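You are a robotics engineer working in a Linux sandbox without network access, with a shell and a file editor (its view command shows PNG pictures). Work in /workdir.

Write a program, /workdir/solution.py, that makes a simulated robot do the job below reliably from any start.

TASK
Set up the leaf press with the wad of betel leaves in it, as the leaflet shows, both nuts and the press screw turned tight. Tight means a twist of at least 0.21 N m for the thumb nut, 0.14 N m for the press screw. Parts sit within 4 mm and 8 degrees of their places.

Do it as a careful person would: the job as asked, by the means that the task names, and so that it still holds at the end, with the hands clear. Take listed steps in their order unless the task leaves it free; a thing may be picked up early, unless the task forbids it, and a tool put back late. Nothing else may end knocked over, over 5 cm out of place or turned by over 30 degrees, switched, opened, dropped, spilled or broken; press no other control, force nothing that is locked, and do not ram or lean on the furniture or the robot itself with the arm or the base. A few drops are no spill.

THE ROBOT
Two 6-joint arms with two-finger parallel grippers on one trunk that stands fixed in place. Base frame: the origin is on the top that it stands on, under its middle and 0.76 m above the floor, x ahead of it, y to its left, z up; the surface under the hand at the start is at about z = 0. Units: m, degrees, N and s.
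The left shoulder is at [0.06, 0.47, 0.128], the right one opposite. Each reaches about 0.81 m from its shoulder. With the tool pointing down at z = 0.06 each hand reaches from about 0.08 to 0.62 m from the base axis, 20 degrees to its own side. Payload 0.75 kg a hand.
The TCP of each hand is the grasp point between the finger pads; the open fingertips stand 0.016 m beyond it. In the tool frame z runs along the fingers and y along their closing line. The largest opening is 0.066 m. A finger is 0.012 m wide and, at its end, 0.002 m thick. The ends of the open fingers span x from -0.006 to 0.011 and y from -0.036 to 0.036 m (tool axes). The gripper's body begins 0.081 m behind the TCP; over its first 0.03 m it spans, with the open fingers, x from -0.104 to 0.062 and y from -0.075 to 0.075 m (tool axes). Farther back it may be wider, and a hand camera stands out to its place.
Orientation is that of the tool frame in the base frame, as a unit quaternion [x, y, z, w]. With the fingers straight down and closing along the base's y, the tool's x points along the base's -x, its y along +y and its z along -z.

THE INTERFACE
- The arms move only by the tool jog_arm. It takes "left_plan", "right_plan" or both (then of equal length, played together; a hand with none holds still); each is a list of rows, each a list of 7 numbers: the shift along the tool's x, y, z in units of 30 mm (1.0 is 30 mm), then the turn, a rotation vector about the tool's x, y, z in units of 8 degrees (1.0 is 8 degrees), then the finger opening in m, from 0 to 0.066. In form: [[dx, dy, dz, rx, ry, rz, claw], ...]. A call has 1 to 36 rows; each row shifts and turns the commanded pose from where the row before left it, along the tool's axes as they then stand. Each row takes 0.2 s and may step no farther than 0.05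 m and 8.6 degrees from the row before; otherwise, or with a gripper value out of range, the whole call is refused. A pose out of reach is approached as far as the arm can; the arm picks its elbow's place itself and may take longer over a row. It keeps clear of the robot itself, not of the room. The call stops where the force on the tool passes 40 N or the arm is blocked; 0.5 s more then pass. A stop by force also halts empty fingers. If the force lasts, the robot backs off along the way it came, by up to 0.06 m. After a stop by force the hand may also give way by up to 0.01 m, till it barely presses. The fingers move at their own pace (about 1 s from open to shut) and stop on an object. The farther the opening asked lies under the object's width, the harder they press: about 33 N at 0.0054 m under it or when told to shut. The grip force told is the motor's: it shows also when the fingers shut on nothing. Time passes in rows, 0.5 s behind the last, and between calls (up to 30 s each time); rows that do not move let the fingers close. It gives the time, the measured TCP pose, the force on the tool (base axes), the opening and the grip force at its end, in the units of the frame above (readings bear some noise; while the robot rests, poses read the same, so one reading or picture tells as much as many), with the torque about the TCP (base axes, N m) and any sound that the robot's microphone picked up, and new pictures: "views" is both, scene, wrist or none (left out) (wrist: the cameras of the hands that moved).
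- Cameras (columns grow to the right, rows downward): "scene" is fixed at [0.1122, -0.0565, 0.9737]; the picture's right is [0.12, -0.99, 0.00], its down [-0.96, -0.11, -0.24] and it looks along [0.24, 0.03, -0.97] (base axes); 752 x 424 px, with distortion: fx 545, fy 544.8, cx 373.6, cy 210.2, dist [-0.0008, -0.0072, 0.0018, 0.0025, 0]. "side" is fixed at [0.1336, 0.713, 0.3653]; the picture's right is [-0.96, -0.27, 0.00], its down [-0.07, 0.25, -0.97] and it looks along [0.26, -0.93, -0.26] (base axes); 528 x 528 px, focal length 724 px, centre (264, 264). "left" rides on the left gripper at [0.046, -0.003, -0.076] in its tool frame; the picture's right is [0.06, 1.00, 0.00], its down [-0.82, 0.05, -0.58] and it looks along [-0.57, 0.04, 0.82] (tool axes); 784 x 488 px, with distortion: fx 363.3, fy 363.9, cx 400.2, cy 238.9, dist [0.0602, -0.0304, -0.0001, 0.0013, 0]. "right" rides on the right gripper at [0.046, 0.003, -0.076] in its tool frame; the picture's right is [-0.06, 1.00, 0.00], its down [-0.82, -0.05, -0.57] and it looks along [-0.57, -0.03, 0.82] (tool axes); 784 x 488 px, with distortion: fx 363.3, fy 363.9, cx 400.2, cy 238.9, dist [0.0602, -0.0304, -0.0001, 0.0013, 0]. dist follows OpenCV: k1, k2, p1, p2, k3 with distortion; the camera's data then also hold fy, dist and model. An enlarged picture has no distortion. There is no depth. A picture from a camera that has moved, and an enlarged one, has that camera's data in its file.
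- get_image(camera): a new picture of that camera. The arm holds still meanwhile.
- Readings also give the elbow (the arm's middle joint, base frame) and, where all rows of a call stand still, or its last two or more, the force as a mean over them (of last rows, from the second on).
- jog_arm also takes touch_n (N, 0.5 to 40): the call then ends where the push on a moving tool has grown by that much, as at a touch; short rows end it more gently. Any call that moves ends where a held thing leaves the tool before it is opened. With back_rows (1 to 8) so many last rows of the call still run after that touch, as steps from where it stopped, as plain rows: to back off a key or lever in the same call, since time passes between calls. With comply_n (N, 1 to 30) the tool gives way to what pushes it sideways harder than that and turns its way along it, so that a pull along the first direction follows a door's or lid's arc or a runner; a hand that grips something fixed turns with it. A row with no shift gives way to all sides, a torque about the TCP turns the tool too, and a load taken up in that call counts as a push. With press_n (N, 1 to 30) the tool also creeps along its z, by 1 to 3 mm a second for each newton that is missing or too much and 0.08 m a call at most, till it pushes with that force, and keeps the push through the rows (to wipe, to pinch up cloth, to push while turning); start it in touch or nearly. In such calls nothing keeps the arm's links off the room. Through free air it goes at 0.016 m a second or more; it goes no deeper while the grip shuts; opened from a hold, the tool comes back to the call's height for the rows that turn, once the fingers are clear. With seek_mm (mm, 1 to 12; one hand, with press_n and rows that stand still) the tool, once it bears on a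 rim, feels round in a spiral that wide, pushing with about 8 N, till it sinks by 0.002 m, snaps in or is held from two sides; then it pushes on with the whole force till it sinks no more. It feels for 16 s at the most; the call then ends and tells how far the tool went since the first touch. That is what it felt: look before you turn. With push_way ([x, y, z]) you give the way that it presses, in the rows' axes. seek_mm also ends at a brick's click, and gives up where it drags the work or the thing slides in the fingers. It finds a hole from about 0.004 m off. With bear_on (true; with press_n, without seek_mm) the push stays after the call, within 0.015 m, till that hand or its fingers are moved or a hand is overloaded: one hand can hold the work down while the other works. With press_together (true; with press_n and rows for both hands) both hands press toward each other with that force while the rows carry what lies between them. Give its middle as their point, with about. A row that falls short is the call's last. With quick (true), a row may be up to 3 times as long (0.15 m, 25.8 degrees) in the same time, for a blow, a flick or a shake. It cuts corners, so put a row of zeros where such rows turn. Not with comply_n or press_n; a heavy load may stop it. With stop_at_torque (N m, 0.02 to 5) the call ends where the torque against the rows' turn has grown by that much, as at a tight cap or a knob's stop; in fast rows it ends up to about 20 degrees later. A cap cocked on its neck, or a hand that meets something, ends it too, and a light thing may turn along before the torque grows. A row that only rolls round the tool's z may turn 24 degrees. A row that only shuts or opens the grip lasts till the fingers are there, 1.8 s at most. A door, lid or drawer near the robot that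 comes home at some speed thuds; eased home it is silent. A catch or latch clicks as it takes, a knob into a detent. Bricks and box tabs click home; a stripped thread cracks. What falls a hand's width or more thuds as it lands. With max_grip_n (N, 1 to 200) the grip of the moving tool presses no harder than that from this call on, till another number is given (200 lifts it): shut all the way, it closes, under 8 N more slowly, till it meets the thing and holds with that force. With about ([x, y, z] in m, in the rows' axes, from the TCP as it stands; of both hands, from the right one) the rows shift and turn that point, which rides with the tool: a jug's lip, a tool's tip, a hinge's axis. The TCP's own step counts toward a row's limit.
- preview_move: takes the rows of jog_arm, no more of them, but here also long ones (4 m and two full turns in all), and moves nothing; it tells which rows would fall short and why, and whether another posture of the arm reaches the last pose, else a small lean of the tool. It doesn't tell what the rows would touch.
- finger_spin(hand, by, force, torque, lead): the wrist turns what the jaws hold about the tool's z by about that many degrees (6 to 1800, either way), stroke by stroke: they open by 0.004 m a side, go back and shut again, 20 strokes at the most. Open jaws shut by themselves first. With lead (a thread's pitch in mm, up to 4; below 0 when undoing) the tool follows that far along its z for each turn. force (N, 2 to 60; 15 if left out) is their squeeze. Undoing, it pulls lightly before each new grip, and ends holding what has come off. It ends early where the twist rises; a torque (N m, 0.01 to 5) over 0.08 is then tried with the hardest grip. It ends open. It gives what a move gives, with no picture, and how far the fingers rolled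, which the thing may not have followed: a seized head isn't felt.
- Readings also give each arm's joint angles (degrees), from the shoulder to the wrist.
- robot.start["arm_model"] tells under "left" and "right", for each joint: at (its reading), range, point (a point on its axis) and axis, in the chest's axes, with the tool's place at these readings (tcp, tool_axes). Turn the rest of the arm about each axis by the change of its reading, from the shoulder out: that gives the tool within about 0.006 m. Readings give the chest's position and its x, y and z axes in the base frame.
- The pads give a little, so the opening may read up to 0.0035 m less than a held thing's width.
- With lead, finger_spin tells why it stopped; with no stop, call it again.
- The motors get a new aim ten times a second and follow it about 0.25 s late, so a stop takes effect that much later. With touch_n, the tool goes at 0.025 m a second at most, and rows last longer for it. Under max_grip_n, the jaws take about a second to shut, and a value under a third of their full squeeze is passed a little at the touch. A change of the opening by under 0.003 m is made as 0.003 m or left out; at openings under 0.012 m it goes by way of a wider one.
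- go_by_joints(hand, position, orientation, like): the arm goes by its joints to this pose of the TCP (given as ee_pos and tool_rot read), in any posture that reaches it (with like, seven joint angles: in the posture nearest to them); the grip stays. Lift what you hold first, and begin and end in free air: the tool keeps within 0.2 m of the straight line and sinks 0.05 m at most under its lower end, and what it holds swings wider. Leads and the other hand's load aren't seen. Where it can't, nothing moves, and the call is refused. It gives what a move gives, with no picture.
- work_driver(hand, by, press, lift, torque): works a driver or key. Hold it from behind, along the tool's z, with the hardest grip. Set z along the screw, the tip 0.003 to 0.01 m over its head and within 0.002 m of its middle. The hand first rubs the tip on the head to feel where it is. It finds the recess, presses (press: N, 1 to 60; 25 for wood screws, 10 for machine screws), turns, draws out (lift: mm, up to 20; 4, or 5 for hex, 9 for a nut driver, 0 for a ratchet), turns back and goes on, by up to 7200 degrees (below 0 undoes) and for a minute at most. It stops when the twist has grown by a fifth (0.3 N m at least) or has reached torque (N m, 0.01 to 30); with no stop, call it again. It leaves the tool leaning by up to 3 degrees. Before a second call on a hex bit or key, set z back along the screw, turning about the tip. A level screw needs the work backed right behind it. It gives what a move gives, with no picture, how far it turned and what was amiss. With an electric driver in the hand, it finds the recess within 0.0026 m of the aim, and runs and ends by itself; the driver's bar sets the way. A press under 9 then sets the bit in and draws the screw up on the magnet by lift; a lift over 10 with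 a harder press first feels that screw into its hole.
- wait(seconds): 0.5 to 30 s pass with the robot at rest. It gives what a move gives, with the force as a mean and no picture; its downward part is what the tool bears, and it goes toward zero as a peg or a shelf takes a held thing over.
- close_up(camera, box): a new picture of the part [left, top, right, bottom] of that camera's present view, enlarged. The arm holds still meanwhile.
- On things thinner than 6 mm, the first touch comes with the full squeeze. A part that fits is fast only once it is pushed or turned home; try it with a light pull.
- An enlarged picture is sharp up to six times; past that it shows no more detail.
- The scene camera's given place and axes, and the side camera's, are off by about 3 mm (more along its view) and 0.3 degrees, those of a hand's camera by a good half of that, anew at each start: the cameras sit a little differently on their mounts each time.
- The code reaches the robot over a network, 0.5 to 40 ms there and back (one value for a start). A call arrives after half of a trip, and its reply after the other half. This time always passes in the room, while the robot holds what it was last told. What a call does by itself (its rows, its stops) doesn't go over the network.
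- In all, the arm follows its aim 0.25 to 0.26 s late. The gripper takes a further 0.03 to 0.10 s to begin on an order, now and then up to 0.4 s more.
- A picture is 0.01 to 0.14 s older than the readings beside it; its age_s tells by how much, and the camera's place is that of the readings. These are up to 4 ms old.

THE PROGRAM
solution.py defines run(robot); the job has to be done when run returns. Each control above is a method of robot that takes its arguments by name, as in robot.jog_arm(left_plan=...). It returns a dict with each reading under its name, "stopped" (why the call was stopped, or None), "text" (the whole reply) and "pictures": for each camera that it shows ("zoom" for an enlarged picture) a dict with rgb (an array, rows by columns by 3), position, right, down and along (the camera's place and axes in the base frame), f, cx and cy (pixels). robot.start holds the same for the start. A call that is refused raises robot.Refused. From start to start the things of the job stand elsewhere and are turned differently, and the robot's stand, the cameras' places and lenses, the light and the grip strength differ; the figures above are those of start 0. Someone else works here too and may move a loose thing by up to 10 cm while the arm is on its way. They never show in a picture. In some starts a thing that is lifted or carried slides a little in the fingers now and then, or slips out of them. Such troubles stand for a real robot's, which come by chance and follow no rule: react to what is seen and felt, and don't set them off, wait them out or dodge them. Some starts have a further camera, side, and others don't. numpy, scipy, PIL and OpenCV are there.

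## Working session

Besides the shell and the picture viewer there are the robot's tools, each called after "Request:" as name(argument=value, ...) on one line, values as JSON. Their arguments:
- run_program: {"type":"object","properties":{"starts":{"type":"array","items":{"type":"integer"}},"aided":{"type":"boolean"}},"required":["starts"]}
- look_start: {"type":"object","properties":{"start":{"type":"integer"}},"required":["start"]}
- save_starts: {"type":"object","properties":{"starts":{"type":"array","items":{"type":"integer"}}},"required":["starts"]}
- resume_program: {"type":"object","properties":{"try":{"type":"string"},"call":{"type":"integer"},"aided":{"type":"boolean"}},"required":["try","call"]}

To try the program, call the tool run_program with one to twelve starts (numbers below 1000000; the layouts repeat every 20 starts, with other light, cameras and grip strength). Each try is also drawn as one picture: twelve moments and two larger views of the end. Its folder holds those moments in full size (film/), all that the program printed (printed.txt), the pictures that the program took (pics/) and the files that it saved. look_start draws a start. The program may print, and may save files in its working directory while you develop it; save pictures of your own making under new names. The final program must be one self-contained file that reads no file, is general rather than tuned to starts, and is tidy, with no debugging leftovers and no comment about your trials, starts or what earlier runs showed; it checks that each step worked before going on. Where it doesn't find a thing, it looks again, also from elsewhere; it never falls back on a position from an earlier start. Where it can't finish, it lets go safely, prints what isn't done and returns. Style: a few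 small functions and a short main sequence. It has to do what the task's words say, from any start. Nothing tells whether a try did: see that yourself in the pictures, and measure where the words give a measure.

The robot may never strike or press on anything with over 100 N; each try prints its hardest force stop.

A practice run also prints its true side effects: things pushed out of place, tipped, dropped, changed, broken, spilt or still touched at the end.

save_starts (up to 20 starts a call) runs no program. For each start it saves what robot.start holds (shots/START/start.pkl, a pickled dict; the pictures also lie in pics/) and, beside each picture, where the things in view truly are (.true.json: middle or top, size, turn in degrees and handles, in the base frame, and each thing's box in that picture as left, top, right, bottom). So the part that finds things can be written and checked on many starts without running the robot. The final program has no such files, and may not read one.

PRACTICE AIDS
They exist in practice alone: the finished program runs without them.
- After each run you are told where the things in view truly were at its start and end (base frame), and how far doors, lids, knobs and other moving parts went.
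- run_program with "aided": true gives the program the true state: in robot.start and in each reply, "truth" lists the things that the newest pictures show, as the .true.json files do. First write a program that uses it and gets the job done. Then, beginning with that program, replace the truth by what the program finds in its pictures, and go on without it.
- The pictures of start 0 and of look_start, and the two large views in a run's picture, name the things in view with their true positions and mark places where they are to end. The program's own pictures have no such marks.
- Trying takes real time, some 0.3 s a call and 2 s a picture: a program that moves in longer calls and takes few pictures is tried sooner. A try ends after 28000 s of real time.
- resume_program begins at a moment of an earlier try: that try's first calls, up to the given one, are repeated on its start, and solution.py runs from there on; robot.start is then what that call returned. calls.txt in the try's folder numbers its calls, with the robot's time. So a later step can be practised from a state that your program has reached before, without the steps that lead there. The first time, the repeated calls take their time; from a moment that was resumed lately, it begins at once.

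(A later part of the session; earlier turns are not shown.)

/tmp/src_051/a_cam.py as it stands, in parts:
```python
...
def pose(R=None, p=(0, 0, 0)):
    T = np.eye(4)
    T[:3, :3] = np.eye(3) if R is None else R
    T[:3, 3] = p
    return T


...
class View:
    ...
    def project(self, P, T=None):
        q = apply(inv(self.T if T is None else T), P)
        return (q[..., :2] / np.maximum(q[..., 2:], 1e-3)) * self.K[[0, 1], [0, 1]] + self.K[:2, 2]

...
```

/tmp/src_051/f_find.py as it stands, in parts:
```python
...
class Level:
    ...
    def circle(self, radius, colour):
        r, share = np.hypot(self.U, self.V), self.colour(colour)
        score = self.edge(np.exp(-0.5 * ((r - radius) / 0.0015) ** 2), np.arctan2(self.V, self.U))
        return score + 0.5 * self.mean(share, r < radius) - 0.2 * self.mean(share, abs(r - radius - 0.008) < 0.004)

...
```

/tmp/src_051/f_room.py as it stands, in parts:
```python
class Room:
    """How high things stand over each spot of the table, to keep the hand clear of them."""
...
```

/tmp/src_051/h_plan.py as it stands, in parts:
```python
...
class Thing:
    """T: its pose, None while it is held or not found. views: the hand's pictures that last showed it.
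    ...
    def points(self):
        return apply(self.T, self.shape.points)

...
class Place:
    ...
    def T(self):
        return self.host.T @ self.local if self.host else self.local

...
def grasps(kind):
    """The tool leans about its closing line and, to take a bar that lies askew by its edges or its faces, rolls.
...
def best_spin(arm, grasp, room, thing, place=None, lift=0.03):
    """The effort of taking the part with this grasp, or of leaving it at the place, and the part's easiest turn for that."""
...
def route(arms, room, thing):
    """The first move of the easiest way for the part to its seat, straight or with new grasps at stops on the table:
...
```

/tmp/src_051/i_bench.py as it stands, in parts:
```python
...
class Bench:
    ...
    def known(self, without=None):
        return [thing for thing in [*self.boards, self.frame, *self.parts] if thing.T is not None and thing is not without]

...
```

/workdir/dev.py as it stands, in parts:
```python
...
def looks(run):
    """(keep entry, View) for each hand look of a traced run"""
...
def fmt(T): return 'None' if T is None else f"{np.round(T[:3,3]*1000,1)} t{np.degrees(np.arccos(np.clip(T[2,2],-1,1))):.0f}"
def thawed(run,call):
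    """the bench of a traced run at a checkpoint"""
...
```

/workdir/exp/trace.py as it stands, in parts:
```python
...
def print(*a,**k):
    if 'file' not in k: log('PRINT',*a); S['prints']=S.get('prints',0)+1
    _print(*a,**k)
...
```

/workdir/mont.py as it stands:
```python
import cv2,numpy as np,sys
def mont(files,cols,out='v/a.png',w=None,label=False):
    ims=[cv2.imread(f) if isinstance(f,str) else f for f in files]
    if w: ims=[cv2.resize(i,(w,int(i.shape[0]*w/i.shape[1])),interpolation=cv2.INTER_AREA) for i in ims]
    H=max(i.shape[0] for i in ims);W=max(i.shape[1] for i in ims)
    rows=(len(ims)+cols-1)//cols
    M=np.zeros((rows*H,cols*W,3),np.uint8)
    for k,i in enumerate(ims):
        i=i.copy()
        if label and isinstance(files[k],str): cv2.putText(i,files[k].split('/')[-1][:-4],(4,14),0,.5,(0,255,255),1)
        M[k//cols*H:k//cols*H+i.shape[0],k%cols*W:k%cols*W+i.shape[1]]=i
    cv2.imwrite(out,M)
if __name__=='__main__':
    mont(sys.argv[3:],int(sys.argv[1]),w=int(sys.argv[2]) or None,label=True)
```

View /workdir/runs/051_start126/film.png

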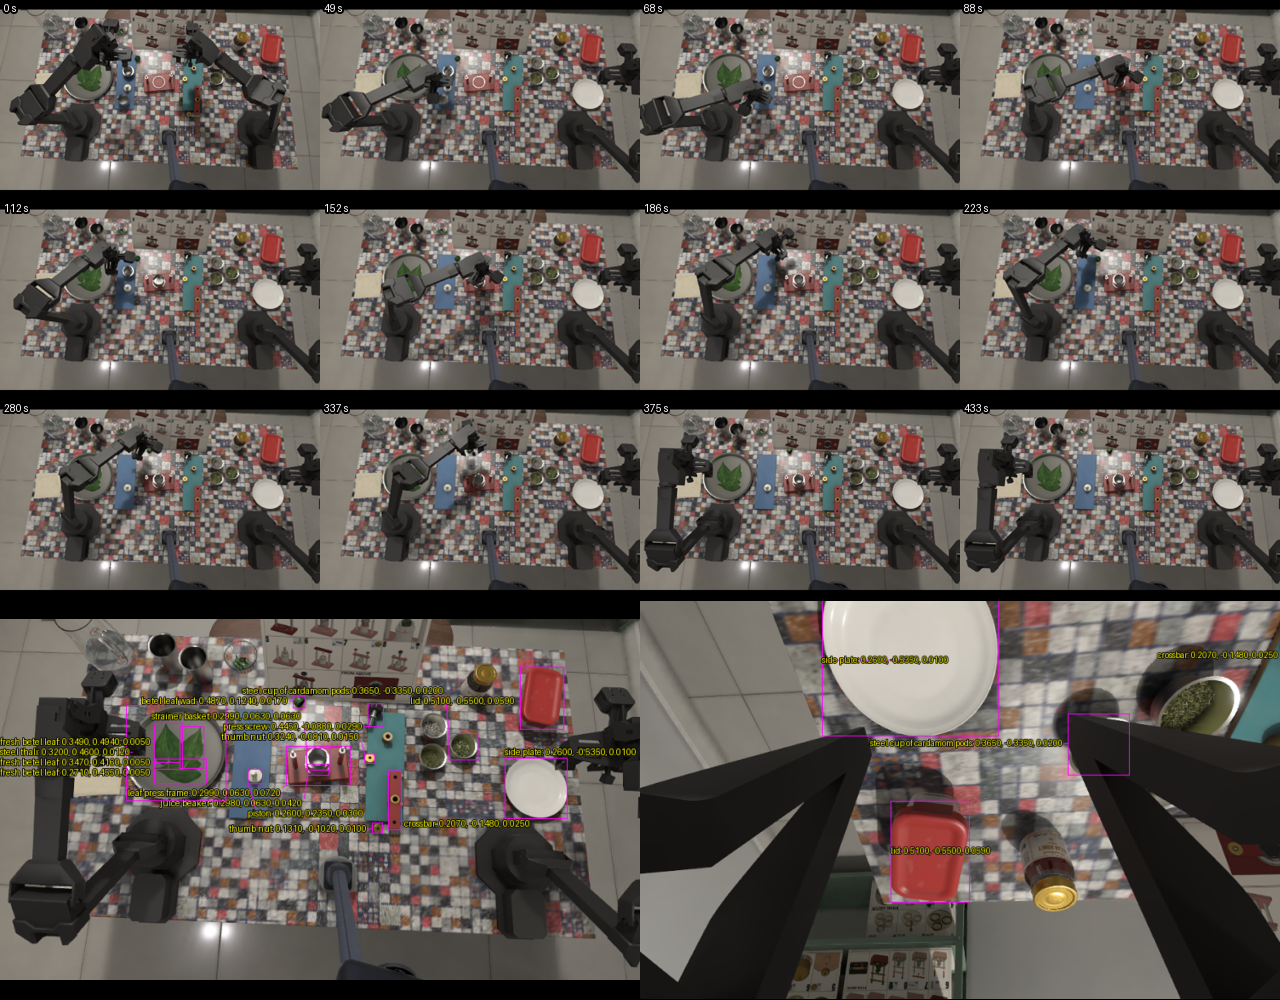

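```bash
cd /workdir && for r in runs/03[4-9]_* runs/051_*; do awk -v r=$r '/MOUNT wad/{f=1} /MOUNT piston/{f=0} f&&/fingers clasp 0/{printf "%s/%s ", $6,$7} f&&/PRINT/{printf "<%s> ", $6" "$7} f&&/fit (sits|settles) wad/&&/ 1$/{printf "{put} "} END{print " ", r}' $r/log.txt; done; ls exp
```

```text
32.0/2.7 <wad has> 32.8/2.1 {put}   runs/034_start44
32.3/2.2 {put}   runs/034_start47
32.4/3.0 {put}   runs/034_start78
32.1/3.2 {put}   runs/034_start91
32.8/1.4 {put}   runs/034_start92
32.6/1.7 {put}   runs/034_start97
  runs/035_start91
  runs/036_start91
  runs/037_start91
  runs/038_start78
32.6/3.1 33.0/2.3 32.3/3.3 33.7/0.7 {put}   runs/039_start100
32.8/0.9 {put}   runs/039_start101
32.9/2.2 32.6/2.6 32.8/1.8 32.6/2.5 32.8/2.5 32.8/1.9 32.8/2.2 {put}   runs/039_start109
32.6/2.6 33.2/1.3 {put}   runs/039_start111
32.9/2.3 32.5/1.9 33.6/0.6 {put}   runs/039_start116
32.8/1.5 {put}   runs/039_start117
32.4/0.9 32.6/2.5 32.4/3.1 32.4/2.7 31.9/4.1 33.6/1.0 {put} {put}   runs/051_start122
31.9/2.9 31.7/3.7 32.9/0.3 <wad left> 32.5/1.2 {put} {put}   runs/051_start123
32.9/1.3 {put} {put} {put}   runs/051_start125
33.7/2.7 34.8/0.6 <wad left> 34.8/0.6 <wad left> <way to> <way to> <way to> <way to> <way to> <to bring>   runs/051_start126
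32.5/1.5 <wad has> {put} {put}   runs/051_start128
33.4/1.1 {put} {put}   runs/051_start130
body.py
calib.py
collect.py
common.py
drag.py
drop.py
phys.py
phys2.py
phys_job.py
servo.py
servo2.py
servo3.py
t1.py
topple.py
topple2.py
trace.py
w1.py
wad.py
wadonly.py
x1.py
xbase.py
```

```bash
cd /workdir && cat exp/drop.py; for r in 035_start91 036_start91 037_start91; do echo == $r; grep "DROP\|fingers\|wad \[" runs/$r/log.txt | cut -c1-170 | head -24; done; SKIP="travel" W=190 ./lg 034_start91 112 132
```

```text
RESUME=('025_start20',92)
VARS=[dict(a=1,force=3,then=1),dict(b=1,force=1,ends=.013),dict(c=1,force=1,wider=.0035),dict(d=1,force=1,ends=.003)]
def mount(bench,wad):
    S['part']=wad; S['pcap']=99; S['cap']=2000; arm=bench.arms[0]; out=open('drops.txt','w')
    spot=np.array([.33,.135,.008]); bad=0
    tw=lambda:[t for t in S['truth'] if 'wad' in t['name']][0]
    for n in range(13*len(VARS)):
        v=VARS[n%len(VARS)]; ends=v.get('ends',.0075)
        GRIPS['wad']=(v.get('force',4),[(0.033,0.048,ends+.0035,0.0035,(0,15,-15)),(0.033,0.048,0.009,0.004,TURNING[:8])])
        try:
            bench.find(wad)
            if abs(wad.T[2,2])<.9:
                log('ON ITS SIDE'); pick(bench,wad); put(bench,bench.busy,Place(pose(p=spot))); bench.find(wad)
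            if wad.T[2,2]<0: wad.T=wad.T@pose(turn_y(np.pi),(0,0,.0177))
            g=grasps('wad')[v.get('lean',0) if n else 1]
            clasp(arm,wad,g,approach(bench,arm,wad,g))
            arm.held,wad.in_hand,wad.T=wad,inv(arm.tool)@wad.T,None
            bench.check_hand(carried=False); arm.go(lifted(arm.tool,.045))
            T=downward(-np.pi/2,(0,0,0))@pose(g.T[:3,:3].T@DOWN).T@pose(rot([np.radians(v.get('roll',-.5)),0,0]))@wad.in_hand; T[:3,3]=spot+UP*.04
            arm.travel(lifted(T,.008)@inv(wad.in_hand),bench.room()); arm.look(bench.cloth); arm.ease(T@inv(wad.in_hand)); arm.look(bench.cloth)
            a=tw(); w=arm.width; H=apply(wad.in_hand,UP*.009)
            if 'then' in v: arm.fingers(0,v['then'])
            if v.get('relax',1): arm.relax()
            else: arm.play(arm.still(8))
            F=arm.reply['left_finger_force']; arm.held=None; T0=arm.tool; arm.fingers(arm.width+v.get('wider',.01)); mv=gap(arm.tool,T0)[:3]@T0[:3,:3]; arm.look(bench.cloth); b=tw()
            d=(np.array(b['centre'])-a['centre'])*1000
            _print(list(v)[0],n,f'roll {np.degrees(T0[2,1]):.1f} lean {np.degrees(T0[2,0]):.1f} F{F} w{w*1000:.1f} z{H[2]*1000:.0f}','t',a['tilt'],'>',b['tilt'],'moved',v3((d@arm.tool[:3,:3])[:2]),file=out,flush=True)
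            arm.fingers(.048); wad.T=pose(p=np.array(b['centre'])+(.004,-.009,-.009))
        except Trouble as e:
            _print(v,n,'trouble',e,file=out,flush=True); back_off(bench); bad+=1
            if bad>5: break
    raise SystemError
== 035_start91
 97   look l look_at learnt [0.6 0.3 0.3][0.1 -0.1 -0.1] | wad [403, 227, 17] y67 t0
 99   look l look_at learnt [0.3 -0.3 -0.2][-0.0 -0.1 -0.0] | wad [403, 227, 17] y67 t0
106   fingers clasp 0 -> 32.1 3.6 [-0.3 -0.9 -0.2][-0.2 0.0 0.2]
110   look l mount learnt [-0.2 -0.1 0.0][-0.0 0.0 -0.0] | wad [354, 251, 78] y70 t0
112   fingers mount 36 -> 35.1 0.1 [0.4 -0.6 -0.0][-0.2 -0.1 0.1]
113   fingers mount 42 -> 41.2 0.1 [0.1 0.3 0.1][0.1 -0.1 -0.1]
114   look l mount learnt [-0.0 -0.0 0.1][-0.0 -0.0 -0.0] | wad [340, 261, 17] y64 t0
114 DROP 7.5 hair ends 7.8 w32.1 f3.6 h78 t0 -> t0 dx 7 dy -16 z17
121   fingers clasp 0 -> 31.9 2.5 [0.1 0.1 0.2][0.1 -0.1 -0.2]
125   look l mount learnt [0.4 -0.0 -0.1][-0.0 -0.1 0.1] | wad [356, 251, 78] y64 t0
127   fingers mount 66 -> 65.5 0.1 [-0.0 0.2 0.1][0.2 0.0 -0.0]
128   look l mount learnt [0.0 -0.1 0.0][-0.0 -0.0 -0.0] | wad [354, 252, 17] y66 t0
128 DROP 7.5 wide ends 7.8 w31.9 f2.5 h78 t0 -> t0 dx 2 dy -2 z17
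135   fingers clasp 0 -> 31.7 3.9 [-0.2 -0.6 0.2][-0.2 0.1 0.1]
139   look l mount learnt [-0.2 0.0 -0.3][0.0 0.0 -0.0] | wad [356, 251, 77] y66 t1
141   fingers mount 35 -> 34.9 0.1 [0.1 -0.8 -0.1][-0.1 -0.2 0.0]
142   fingers mount 41 -> 40.9 0.1 [0.1 0.3 0.0][-0.1 -0.1 0.0]
143   look l mount learnt [0.0 -0.0 -0.0][0.0 -0.0 -0.0] | wad [355, 247, 17] y72 t0
143 DROP 12 hair ends 11.4 w31.7 f3.9 h77 t1 -> t0 dx -4 dy -2 z17
156   fingers clasp 0 -> 31.9 3.8 [0.4 -0.1 0.2][0.0 -0.2 0.0]
160   look l mount learnt [0.3 -0.0 0.3][-0.0 -0.1 0.0] | wad [356, 250, 77] y72 t0
162   fingers mount 66 -> 65.9 0.1 [0.0 0.1 0.1][-0.0 -0.0 -0.0]
163   look l mount learnt [0.1 0.2 -0.3][0.1 0.0 0.0] | wad [360, 258, 17] y74 t0
163 DROP 12 wide ends 12.7 w31.9 f3.8 h77 t0 -> t0 dx 3 dy 8 z17
== 036_start91
 97   look l look_at learnt [0.5 0.2 0.3][0.1 -0.1 -0.1] | wad [403, 227, 17] y67 t0
 99   look l look_at learnt [0.3 -0.5 -0.2][-0.1 -0.1 -0.0] | wad [403, 227, 17] y67 t0
106   fingers clasp 0 -> 32.1 3.2 [0.1 0.0 0.2][0.1 -0.1 0.1]
110   look l mount learnt [0.1 0.2 -0.2][0.0 -0.0 0.0] | wad [354, 249, 65] y66 t0
112   fingers mount 36 -> 35.1 0.0 [0.7 0.2 0.7][0.1 -0.3 0.3]
113   fingers mount 42 -> 41.2 0.1 [-0.1 -0.3 0.0][-0.2 0.0 0.1]
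114   look l mount learnt [-0.1 0.0 0.0][0.0 0.0 -0.1] | wad [344, 228, 17] y63 t0
114 DROP 7.5 hair ends 7.7 w32.1 f3.2 h65 t0 -> t0 dx -22 dy -8 z17
121   fingers clasp 0 -> 32.1 4.0 [0.0 -0.2 0.0][-0.1 -0.1 0.2]
125   look l mount learnt [0.2 0.0 0.2][-0.1 -0.0 0.1] | wad [357, 248, 65] y63 t1
127   fingers mount 66 -> 65.9 0.1 [-0.2 0.3 0.3][0.1 0.1 -0.0]
128   look l mount learnt [0.1 -0.1 -0.2][0.0 -0.0 -0.0] | wad [350, 233, 17] y74 t0
128 DROP 7.5 wide ends 7.4 w32.1 f4.0 h65 t1 -> t0 dx -13 dy -10 z17
139   fingers clasp 0 -> 33.4 1.1 [0.3 -0.5 0.1][-0.2 -0.2 0.0]
143   look l mount learnt [-0.2 0.0 -0.0][0.0 0.0 -0.0] | wad [355, 249, 67] y74 t0
145   fingers mount 37 -> 37.4 0.0 [0.0 0.2 -0.0][0.0 -0.0 0.0]
146   fingers mount 44 -> 44.3 0.1 [-0.0 -0.4 -0.6][-0.2 -0.1 0.0]
147   look l mount learnt [0.1 0.0 -0.1][0.0 -0.0 0.0] | wad [348, 247, 17] y72 t0
147 DROP 3 hair ends 3.0 w33.4 f1.1 h67 t0 -> t0 dx -2 dy -7 z17
154   fingers clasp 0 -> 32.3 3.0 [0.1 -0.4 0.1][0.0 -0.1 0.1]
158   look l mount learnt [0.1 0.0 -0.0][-0.0 -0.0 0.0] | wad [357, 248, 67] y73 t0
160   fingers mount 66 -> 65.9 0.2 [0.0 0.2 0.2][-0.0 -0.0 -0.0]
161   look l mount learnt [0.1 -0.1 -0.0][-0.0 -0.0 0.1] | wad [357, 249, 17] y71 t0
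161 DROP 3 wide ends 2.9 w32.3 f3.0 h67 t0 -> t0 dx 1 dy 0 z17
== 037_start91
 97   look l look_at learnt [0.5 0.2 0.3][0.1 -0.1 -0.1] | wad [403, 227, 17] y67 t0
 99   look l look_at learnt [0.3 -0.5 0.0][-0.1 -0.1 -0.1] | wad [403, 227, 17] y67 t0
113   fingers clasp 0 -> 32.1 3.9 [-0.2 -0.0 0.3][0.1 -0.1 0.1]
114   fingers mount 0 -> 32.1 3.5 [0.3 -0.6 -0.1][-0.2 -0.1 0.0]
115   fingers mount 37 -> 36.1 0.0 [-0.2 0.2 0.1][0.0 0.2 -0.0]
116   fingers mount 0 -> 32.8 1.7 [-0.1 0.2 0.2][0.1 0.1 0.1]
117   fingers mount 38 -> 37.8 0.0 [0.2 -0.7 0.1][-0.2 -0.2 0.0]
118   fingers mount 0 -> 32.1 3.5 [0.9 0.1 0.1][0.2 -0.2 -0.1]
119   fingers mount 37 -> 37.2 0.0 [-0.1 0.1 0.1][-0.0 -0.0 -0.0]
120   fingers mount 0 -> 33.4 1.0 [-0.1 0.1 0.1][-0.0 -0.0 -0.0]
124   look l mount learnt [-0.1 0.2 -0.2][0.0 0.0 -0.0] | wad [355, 249, 65] y66 t0
126   fingers mount 37 -> 37.4 0.0 [0.0 0.2 0.1][-0.0 -0.0 -0.0]
127   fingers mount 44 -> 44.3 0.0 [0.0 0.2 0.1][-0.0 -0.0 -0.0]
128   look l mount learnt [0.1 0.2 -0.1][0.1 -0.0 0.0] | wad [363, 244, 17] y63 t0
128 DROP 7.5 hair ends 5.9 w33.4 f1.0 h65 t0 -> t0 dx -4 dy 8 z17
135   fingers clasp 0 -> 32.8 1.4 [0.1 0.2 0.1][0.1 -0.1 -0.0]
136   fingers mount 0 -> 32.8 0.9 [-0.1 -0.0 0.1][-0.0 0.0 -0.0]
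140   look l mount learnt [0.2 -0.1 0.1][-0.0 -0.0 0.0] | wad [355, 247, 63] y63 t1
142   fingers mount 66 -> 65.7 0.0 [0.1 0.2 -0.0][0.1 -0.1 -0.1]
143   look l mount learnt [0.0 -0.2 0.1][-0.0 -0.0 0.0] | wad [347, 236, 17] y58 t0
143 DROP 7.5 wide ends 8.3 w32.8 f0.9 h63 t1 -> t0 dx -6 dy -12 z17
150   fingers clasp 0 -> 32.1 3.9 [-1.1 1.1 -0.2][0.1 0.2 -0.0]
151   fingers mount 0 -> 32.1 3.6 [0.4 -0.5 0.2][-0.2 -0.1 0.0]
152   fingers mount 37 -> 36.1 0.0 [0.4 -0.7 -0.1][-0.1 -0.2 0.1]
112  route wad left lean 0 h7 SEAT 0.0s
114   look l check_hand learnt [-0.9 0.1 0.0][0.1 0.1 0.0] | wad [352, 36, 124] y28 t1
114    fit check_hand wad 0.40/0.73 [0.8 0.5 0.0][-0.0 -0.0 0.0] 1
114    sight [0.3 0.5 0.0][-0.0 0.0 0.1] 
117   ease left -0.7 [0.3 -0.1 0.7][-0.1 0.1 -0.2] 10.0/1.2/2 2.5/0.7/2 -0.7/0.3/3
118   look l check_hand learnt [0.1 -0.0 0.3][-0.0 -0.0 -0.0] | wad [351, 34, 108] y28 t0
118    fit check_hand wad 0.39/0.74 [0.1 0.1 0.0][-0.0 -0.0 0.0] 1
118    sight [-0.2 0.1 0.0][-0.0 0.0 0.1] 
122   ease left -1.4 [-0.8 0.0 1.4][0.0 0.1 -0.2] 4.2/1.0/2 1.9/0.8/1 2.0/0.8/1 -1.4/0.8/3
124   ease left -1.2 [0.1 -1.2 1.2][-0.6 -0.3 -0.1] 2.0/0.8/4 -1.2/1.2/-0
124   ease left 0.1 [0.1 -1.2 -0.1][-0.6 -0.3 -0.1] 
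126   fingers put 35 -> 35.1 0.1 [0.0 -1.0 0.3][-0.2 -0.1 0.0]
127   fingers put 42 -> 42.0 0.1 [0.0 0.0 0.2][-0.0 -0.0 -0.0]
129   look l sits learnt [0.0 0.2 -0.4][0.0 0.1 0.0] | wad [349, 40, 60] y20 t82
131   fingers look_at 66 -> 65.9 0.0 [0.0 0.1 0.3][0.0 -0.0 -0.0]
132   look l look_at learnt [0.1 0.4 0.2][0.1 0.0 -0.0] | wad [349, 40, 60] y20 t82
132    fit sits wad 0.17/1.00 [-2.7 1.2 -0.6][0.0 -0.0 -0.0] 1
132  sits wad True
132 === MOUNT piston t 201 cpu 78s
```

```bash
cd /workdir && for r in 035_start91 036_start91 037_start91; do echo == $r; grep "DROP" runs/$r/log.txt | cut -c5-100 | awk '{$1="";print}' | paste - - | head -16; done; ls runs/*/drops.txt; for f in runs/*/drops.txt; do echo $f; cut -c1-90 $f | head -0; done
```

```text
== 035_start91
 7.5 hair ends 7.8 w32.1 f3.6 h78 t0 -> t0 dx 7 dy -16 z17	 7.5 wide ends 7.8 w31.9 f2.5 h78 t0 -> t0 dx 2 dy -2 z17
 12 hair ends 11.4 w31.7 f3.9 h77 t1 -> t0 dx -4 dy -2 z17	 12 wide ends 12.7 w31.9 f3.8 h77 t0 -> t0 dx 3 dy 8 z17
 7.5 free ends 7.7 w32.5 f1.3 h79 t1 -> t0 dx 0 dy -2 z17	 12 free ends 12.6 w31.9 f3.4 h77 t0 -> t180 dx 7 dy -43 z17
 7.5 hair ends 7.8 w31.7 f3.9 h78 t180 -> t180 dx -13 dy -12 z17	 7.5 wide ends 7.5 w31.7 f3.3 h78 t180 -> t180 dx 4 dy 21 z17
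 12 hair ends 11.1 w32.1 f3.4 h78 t180 -> t180 dx 14 dy 34 z17	 12 wide ends 12.4 w31.7 f3.7 h78 t180 -> t90 dx 21 dy 36 z25
== 036_start91
 7.5 hair ends 7.7 w32.1 f3.2 h65 t0 -> t0 dx -22 dy -8 z17	 7.5 wide ends 7.4 w32.1 f4.0 h65 t1 -> t0 dx -13 dy -10 z17
 3 hair ends 3.0 w33.4 f1.1 h67 t0 -> t0 dx -2 dy -7 z17	 3 wide ends 2.9 w32.3 f3.0 h67 t0 -> t0 dx 1 dy 0 z17
 7.5 free ends 8.2 w33.4 f1.4 h62 t0 -> t0 dx 3 dy -12 z17	 3 free ends 3.9 w31.9 f2.9 h67 t0 -> t0 dx -2 dy 5 z17
 7.5 hair ends 7.5 w31.9 f3.0 h65 t1 -> t0 dx -3 dy 18 z17	 7.5 wide ends 7.8 w31.9 f3.3 h60 t0 -> t0 dx -2 dy 0 z17
 3 hair ends 3.5 w31.7 f4.0 h67 t0 -> t90 dx -11 dy 14 z25	 3 wide ends 3.0 w33.2 f0.2 h67 t179 -> t180 dx -10 dy -11 z17
 7.5 free ends 7.4 w33.2 f1.9 h64 t180 -> t180 dx 7 dy 45 z17	 3 free ends 1.8 w32.8 f2.5 h70 t180 -> t180 dx 0 dy 2 z17
 7.5 hair ends 6.6 w31.7 f3.0 h64 t180 -> t180 dx -1 dy 16 z17	 7.5 wide ends 8.3 w31.9 f3.8 h63 t180 -> t180 dx -7 dy -32 z17
 3 hair ends 2.4 w31.9 f3.1 h70 t180 -> t180 dx -7 dy -53 z17	 3 wide ends 2.2 w32.1 f3.5 h69 t180 -> t0 dx -26 dy 53 z17
 7.5 free ends 7.3 w33.4 f1.3 h63 t0 -> t0 dx -7 dy -11 z17	 3 free ends 1.6 w32.1 f3.4 h69 t0 -> t180 dx -24 dy -67 z17
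 7.5 hair ends 7.2 w32.1 f3.6 h63 t179 -> t180 dx -32 dy -45 z17	 7.5 wide ends 6.9 w31.9 f2.7 h64 t180 -> t180 dx -0 dy -1 z17
 3 hair ends 2.3 w32.1 f3.7 h68 t180 -> t180 dx -0 dy -7 z17	 3 wide ends 1.9 w31.9 f2.7 h68 t179 -> t0 dx -3 dy -76 z17
 7.5 free ends 5.8 w33.4 f1.8 h66 t0 -> t0 dx -8 dy 0 z17	 3 free ends 1.7 w32.1 f3.8 h70 t1 -> t0 dx -2 dy -8 z17
 7.5 hair ends 6.1 w31.9 f3.6 h65 t0 -> t0 dx 0 dy 6 z17	 7.5 wide ends 5.9 w31.9 f3.4 h65 t0 -> t0 dx 3 dy 2 z17
 3 hair ends 1.7 w32.1 f3.7 h69 t0 -> t0 dx 0 dy -41 z17	 3 wide ends 1.1 w32.1 f3.4 h69 t1 -> t180 dx -2 dy 2 z17
 7.5 free ends 6.5 w32.8 f2.4 h65 t180 -> t0 dx -2 dy 25 z17	 3 free ends 0.9 w31.9 f3.5 h71 t1 -> t180 dx 4 dy 3 z17
 7.5 hair ends 5.9 w32.5 f1.8 h65 t180 -> t180 dx -12 dy -16 z17	 7.5 wide ends 6.0 w32.5 f2.4 h64 t180 -> t0 dx -2 dy -43 z17
== 037_start91
 7.5 hair ends 5.9 w33.4 f1.0 h65 t0 -> t0 dx -4 dy 8 z17	 7.5 wide ends 8.3 w32.8 f0.9 h63 t1 -> t0 dx -6 dy -12 z17
 7.5 hair ends 8.8 w32.8 f2.0 h61 t0 -> t0 dx 6 dy 11 z17	 7.5 wide ends 8.6 w33.2 f0.9 h62 t0 -> t0 dx -3 dy 19 z17
 7.5 hair ends 7.5 w33.2 f0.7 h64 t1 -> t0 dx -7 dy 3 z17	 7.5 wide ends 8.4 w33.4 f0.2 h63 t1 -> t0 dx -4 dy -2 z17
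 7.5 hair ends 8.3 w32.8 f0.3 h62 t0 -> t0 dx 0 dy -0 z17	 7.5 wide ends 7.8 w33.4 f0.6 h61 t0 -> t0 dx -5 dy -20 z17
 7.5 hair ends 7.0 w33.2 f1.0 h63 t0 -> t0 dx 1 dy 26 z17	 7.5 wide ends 6.9 w33.4 f0.7 h65 t0 -> t0 dx 4 dy 18 z17
 7.5 hair ends 7.1 w32.5 f1.4 h66 t0 -> t0 dx 2 dy 0 z17	 7.5 wide ends 5.6 w33.2 f1.1 h66 t0 -> t0 dx -2 dy 4 z17
 7.5 hair ends 7.3 w33.6 f0.7 h64 t0 -> t0 dx -3 dy 1 z17	 7.5 wide ends 7.2 w32.5 f1.6 h64 t0 -> t0 dx -11 dy 7 z17
 7.5 hair ends 6.9 w32.3 f2.9 h63 t0 -> t0 dx -0 dy 3 z17	 7.5 wide ends 5.9 w32.1 f1.5 h64 t1 -> t180 dx -17 dy 65 z17
 7.5 hair ends 6.4 w32.5 f1.1 h65 t180 -> t180 dx -2 dy -5 z17	 7.5 wide ends 8.2 w32.3 f1.6 h63 t180 -> t180 dx 4 dy 10 z17
 7.5 hair ends 7.1 w33.2 f1.3 h66 t180 -> t180 dx 12 dy 10 z17	 7.5 wide ends 7.3 w32.5 f0.9 h65 t180 -> t180 dx -0 dy -0 z17
 7.5 hair ends 7.6 w33.6 f0.8 h65 t180 -> t180 dx 6 dy -21 z17	 7.5 wide ends 6.9 w32.5 f0.9 h65 t180 -> t180 dx 11 dy 12 z17
 7.5 hair ends 7.5 w33.0 f1.1 h65 t180 -> t180 dx 10 dy 3 z17	 7.5 wide ends 6.3 w32.5 f1.4 h64 t180 -> t180 dx 1 dy 1 z17
 7.5 hair ends 5.5 w32.8 f0.8 h65 t180 -> t180 dx -5 dy -0 z17	 7.5 wide ends 7.1 w33.4 f1.1 h64 t179 -> t180 dx 5 dy -2 z17
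 7.5 hair ends 5.3 w33.4 f1.4 h66 t180 -> t180 dx -11 dy 8 z17	 7.5 wide ends 6.3 w32.5 f1.0 h66 t179 -> t180 dx -11 dy 5 z17
 7.5 hair ends 5.9 w32.8 f0.4 h66 t180 -> t180 dx 4 dy 1 z17	 7.5 wide ends 5.7 w32.1 f3.3 h66 t180 -> t180 dx -5 dy 51 z17
 7.5 hair ends 7.2 w33.2 f1.4 h64 t180 -> t180 dx 1 dy -1 z17	 7.5 wide ends 4.5 w32.8 f1.3 h68 t180 -> t180 dx 12 dy 52 z17
runs/026_start20/drops.txt
runs/028_start20/drops.txt
runs/029_start20/drops.txt
runs/030_start20/drops.txt
runs/031_start20/drops.txt
runs/026_start20/drops.txt
runs/028_start20/drops.txt
runs/029_start20/drops.txt
runs/030_start20/drops.txt
runs/031_start20/drops.txt
```

```bash
cd /workdir && cat dev.py | head -70; cat t_route.py; cat t_mc.py
```

```text
import sys,pickle,json,glob,time,os
for f in sorted(glob.glob('/workdir/src/[a-y]_*.py')): exec(compile(open(f).read(),f,'exec'))
from mont import mont
np.set_printoptions(suppress=True,precision=2,linewidth=200,floatmode='fixed',sign=' ')
def draw(v,items,z=2,crop=False,txt=None):
    im=cv2.resize(v.rgb[:,:,::-1],None,fx=z,fy=z,interpolation=cv2.INTER_CUBIC)
    for sh,T in items:
        P,_=sh.edges(apply(inv(T),v.T[:3,3]),max(.0012,5/z*np.linalg.norm(T[:3,3]-v.T[:3,3])/v.K[0,0]))
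        uv=(v.project(apply(T,P))+.5)*z-.5
        for p in np.round(uv).astype(int):
            if 0<=p[0]<im.shape[1]-1 and 0<=p[1]<im.shape[0]-1: im[p[1]:p[1]+2,p[0]:p[0]+2]=(255,0,255)
    if crop:
        c=(uv.min(0)+uv.max(0))/2; h=int((uv.max(0)-uv.min(0)).max()*.58)+4
        im=cv2.getRectSubPix(im,(2*h,2*h),(float(int(c[0])+.5),float(int(c[1])+.5)))
        im=cv2.resize(im,(crop,crop),interpolation=cv2.INTER_AREA)
    if txt: cv2.putText(im,txt,(3,14),0,.45,(0,255,255),1)
    return im
def Rz(a): return rot([0,0,np.radians(a)])
def load(path):
    def un(o):
        if isinstance(o,(tuple,list)) and len(o)==2 and isinstance(o[0],str) and o[0]=='view':
            v=View.__new__(View); v.slopes=v.greens=None; v.__dict__.update(o[1]); v.white=getattr(v,'white',None) if hasattr(v,'white') else grey_of(v.rgb); return v
        if isinstance(o,(list,tuple)): return [un(x) for x in o]
        if isinstance(o,dict): return {k:un(v) for k,v in o.items()}
        return o
    return un(pickle.load(open(path,'rb')))
def looks(run):
    """(keep entry, View) for each hand look of a traced run"""
    K=pickle.load(open(f'/workdir/runs/{run}/keep.pkl','rb'))
    fs=[f for f in sorted(glob.glob(f'/workdir/runs/{run}/pics/*.json'),key=lambda f:int(os.path.basename(f).split('_')[0])) if f.endswith(('left.json','right.json')) and not os.path.basename(f).startswith('000')]
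    fs=fs[-len(K):] if len(fs)>len(K) else fs
    for k,f in zip(K,fs):
        def get(k=k,f=f):
            pic=json.load(open(f)); pic['rgb']=cv2.imread(f[:-4]+'png')[:,:,::-1]
            v=View(pic,k['white']); fi=Fingers(k['width'])
            for piece in fi.both(Fingers.WEDGE)+fi.both(Fingers.ROOT): v.cover(piece,3,k['eye'])
            v.T=k['T']; return v
        yield k,get
NAMES={'leaf press frame':'frame','juice beaker':'beaker','strainer basket':'basket','betel leaf wad':'wad','piston':'piston','crossbar':'crossbar','thumb nut':'nut','press screw':'screw','strainer board':'blue board','crossbar board':'teal board'}
def pic(f):
    p=json.load(open(f[:-4]+'.json' if f.endswith('.png') else f)); p['rgb']=cv2.imread(f.rsplit('.',1)[0]+'.png')[:,:,::-1]; return p
def surveys(run):
    """list of [whole, zooms...] per survey"""
    fs=sorted(glob.glob(f'/workdir/runs/{run}/pics/*.json'),key=lambda f:int(os.path.basename(f).split('_')[0])); out=[]; white=None
    for f in fs:
        b=os.path.basename(f)
        if b.startswith('000') or 'true' in b: continue
        if b.endswith('scene.json'): out.append([f])
        elif b.endswith('zoom.json'): out[-1].append(f)
    return out
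def views_of(fs,white=None):
    w=View(pic(fs[0]),white); return [w]+[View(pic(f),w.white) for f in fs[1:]]
def fake_bench(views):
    B=Bench.__new__(Bench); B.arms=fake_arms(); B.boards=[Thing("blue board"),Thing("teal board")]; B.frame=Thing('frame')
    B.parts=[Thing(k) for k in ("crossbar","basket","beaker","piston","wad","screw","nut","nut")]; B.scene=views; steps(B)
    for b in B.boards: b.T=find_board(b.kind,views[1:] or views)
    B.cloth=None; B.frame.T=B.search(B.frame,views)[0]; return B
def truth0(start): return json.load(open(f'/workdir/shots/{start%20}/pics/000_scene.true.json'))['things']
def fmt(T): return 'None' if T is None else f"{np.round(T[:3,3]*1000,1)} t{np.degrees(np.arccos(np.clip(T[2,2],-1,1))):.0f}"
def thawed(run,call):
    """the bench of a traced run at a checkpoint"""
    G=globals()
    def thaw(path,cloth=None):
        class Un(pickle.Unpickler):
            def persistent_load(s,i): return None if i=='robot' else cloth if i=='cloth' else G[i[6:]] if i.startswith('class') else SHAPES[i[6:]]
        return Un(open(path,'rb')).load()
    cloth,scene=thaw(f'/workdir/runs/{run}/cloth.pkl'); B=thaw(f'/workdir/runs/{run}/ck{call}.pkl',cloth); B.scene=scene; B.first=scene[0]
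    if not hasattr(cloth,'dishes'): B.cloth=Cloth(scene,B.known())
    for t in B.parts: t.origin=None
    return B,steps(B)
# plans from the poses that the inspections of a run found: t_route.py kind RUN...
from dev import *
import re
kind=sys.argv[1]
for run in sys.argv[2:]:
    log=open(f'runs/{run}/log.txt').read().split('\n'); L={k['call']:k for k,g in looks(run)}
    cks=[int(l.split()[0]) for l in log if f'MOUNT {kind}' in l]
    for ck in cks:
        B,order=thawed(run,ck); part=[p for p in order if p.kind==kind and not p.seated][0]
        k=[k for c,k in L.items() if c>ck+6][0]
        Ts=[T for a,T in k['things'] if a==kind]
        if Ts: part.T=min(Ts,key=lambda T:np.linalg.norm(T[:3,3]-part.T[:3,3])) if part.T is not None else Ts[0]
        t0=time.time(); out=fmt(part.T)
        try:
            for hop in range(3):
                arm,g,place=route(B.arms,B.room(part),part); c=best_spin(arm,g,B.room(part),part)[0]; tool=spun(part.T,best_spin(arm,g,B.room(part),part)[1])@g.T
                out+=f" | {arm.side[0]} w{g.width*1000:.0f} lean{g.lean:.0f} tilt{np.degrees(np.arccos(-tool[2,2])):.0f} e{c:.1f}/{best_spin(arm,g,B.room(part),part,place)[0]:.1f} "+('SEAT' if place is part.seat else fmt(place.T))
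                if place is part.seat: break
                part.T=resting(kind,0,np.arctan2(place.T[1,0],place.T[0,0]),np.r_[place.T[:2,3],apply(place.T,part.shape.points)[:,2].min()]) if place.tipped else place.T
        except Trouble as e: out+=f' {e}'
        print(run[-2:],out,f'{time.time()-t0:.0f}s',flush=True)
# planner feasibility for moved parts: t_mc.py kind n RUN...
from dev import *
kind,n=sys.argv[1],int(sys.argv[2]); rng=np.random.default_rng(int(os.environ.get('SEED',1)))
if os.environ.get('NOSHAFT'): GRIPS['screw'][1].pop()
for run in sys.argv[3:]:
    log=open(f'runs/{run}/log.txt').read().split('\n')
    for ck in [int(l.split()[0]) for l in log if f'MOUNT {kind}' in l][-1:]:
        B,order=thawed(run,ck); part=[p for p in order if p.kind==kind and not p.seated][0]
        if part.T is None: continue
        home=part.middle; room=B.room(part); res=[]
        for i in range(n):
            for _ in range(200):
                a=rng.uniform(0,7); spot=home+rng.uniform(.03,.1)*np.array([np.cos(a),np.sin(a),0]); spot[2]=0
                angle=rng.choice({'screw':(71,71,90,180),'nut':(0,0,90,180),'crossbar':(0,0,0,90)}.get(kind,(0,0,0)+LOOKS[kind][3][:1]))
                T=resting(kind,angle,rng.uniform(0,7),spot); P=apply(T,part.shape.points); lo,hi=room.ground(P)
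                if hi<min(.009,lo+.001) and room.between_boards(spot+0): break
            part.T=lifted(T,hi); out=f'{angle}:'; t0=time.time(); T0=part.T
            try:
                for hop in range(4):
                    arm,g,place=route(B.arms,room,part); out+=f"{arm.side[0]}w{g.width*1000:.0f}l{g.lean:.0f}>"
                    if place is part.seat: break
                    part.T=resting(kind,0,np.arctan2(place.T[1,0],place.T[0,0]),np.r_[place.T[:2,3],apply(place.T,part.shape.points)[:,2].min()]) if place.tipped else place.T
                else: out+='LOOP'
            except Trouble as e: out+=f'NONE{np.round(apply(T0,part.shape.middle)[:2]*1000)} y{np.degrees(np.arctan2(T0[1,2],T0[0,2])):.0f} frame{np.round(B.frame.T[:2,3]*1000)}'
            res.append(out)
        print(run[-2:],' '.join(res),f'{time.time()-t0:.0f}s',flush=True)
```

```bash
cd /workdir && cat > t1.py <<'EOF'
from dev import *
B,order=thawed('051_start126',118); wad=order[2]
K=[k for k,g in looks('051_start126') if k['call']>200][0]
wad.T=[T for a,T in K['things'] if a=='wad'][0]; print(fmt(wad.T),wad.middle,wad.T[:3,2])
room=B.room(wad); print('far',room.far, [b.points[:,0].max() for b in B.boards])
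def show(room):
    for g in grasps('wad'): print(f'{g.lean:.0f}',[f'{best_spin(a,g,room,wad)[0]:.1f}' for a in B.arms],end='; ')
    try: a,g,pl=route(B.arms,room,wad); print('\n',a.side,g.lean,fmt(pl.T))
    except Trouble as e: print('\n',e)
show(room)
for extra in (.02,.04):
    b=Thing('blue board'); b.T=pose(p=(room.far+extra-B.boards[0].points[:,0].max(),0,0))@B.boards[0].T
    show(Room(B.known(wad)+[b],B.cloth.dishes))
v=B.scene[0]; im=cv2.resize(v.rgb[:,:,::-1],None,fx=2,fy=2)
for x in (room.far,room.far+.05,room.far+.1):
    for y in np.arange(-.3,.4,.02): cv2.circle(im,tuple(int(2*c) for c in v.project(np.array([x,y,0]))),2,(0,255,255),-1)
cv2.imwrite('v/a.png',im[:400,300:1200])
EOF
./py t1.py
```

```text
[ 498.80  138.80   18.40] t90 [ 0.49  0.13  0.02] [-0.72 -0.69  0.00]
far 0.47544367799142406 [np.float64(0.46875558590281086), np.float64(0.47544367799142406)]
0 ['inf', 'inf']; 15 ['inf', 'inf']; 15 ['inf', 'inf']; 45 ['inf', 'inf']; 45 ['inf', 'inf']; 60 ['inf', 'inf']; 60 ['inf', 'inf']; 75 ['inf', 'inf']; 75 ['inf', 'inf']; 90 ['inf', 'inf']; 90 ['inf', 'inf']; 
 no way to bring the wad to its place
0 ['inf', 'inf']; 15 ['inf', 'inf']; 15 ['inf', 'inf']; 45 ['0.7', '2.4']; 45 ['1.1', '3.0']; 60 ['0.5', 'inf']; 60 ['1.0', 'inf']; 75 ['0.4', 'inf']; 75 ['0.3', 'inf']; 90 ['0.3', 'inf']; 90 ['0.2', 'inf']; 
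 left 45.0 [ 415.00  240.30    8.00] t0
0 ['inf', 'inf']; 15 ['inf', 'inf']; 15 ['inf', 'inf']; 45 ['0.5', '1.0']; 45 ['1.1', '3.0']; 60 ['0.3', 'inf']; 60 ['0.2', 'inf']; 75 ['0.2', 'inf']; 75 ['0.1', 'inf']; 90 ['0.1', 'inf']; 90 ['0.0', 'inf']; 
 left 45.0 [ 385.00  240.30    8.00] t0
```

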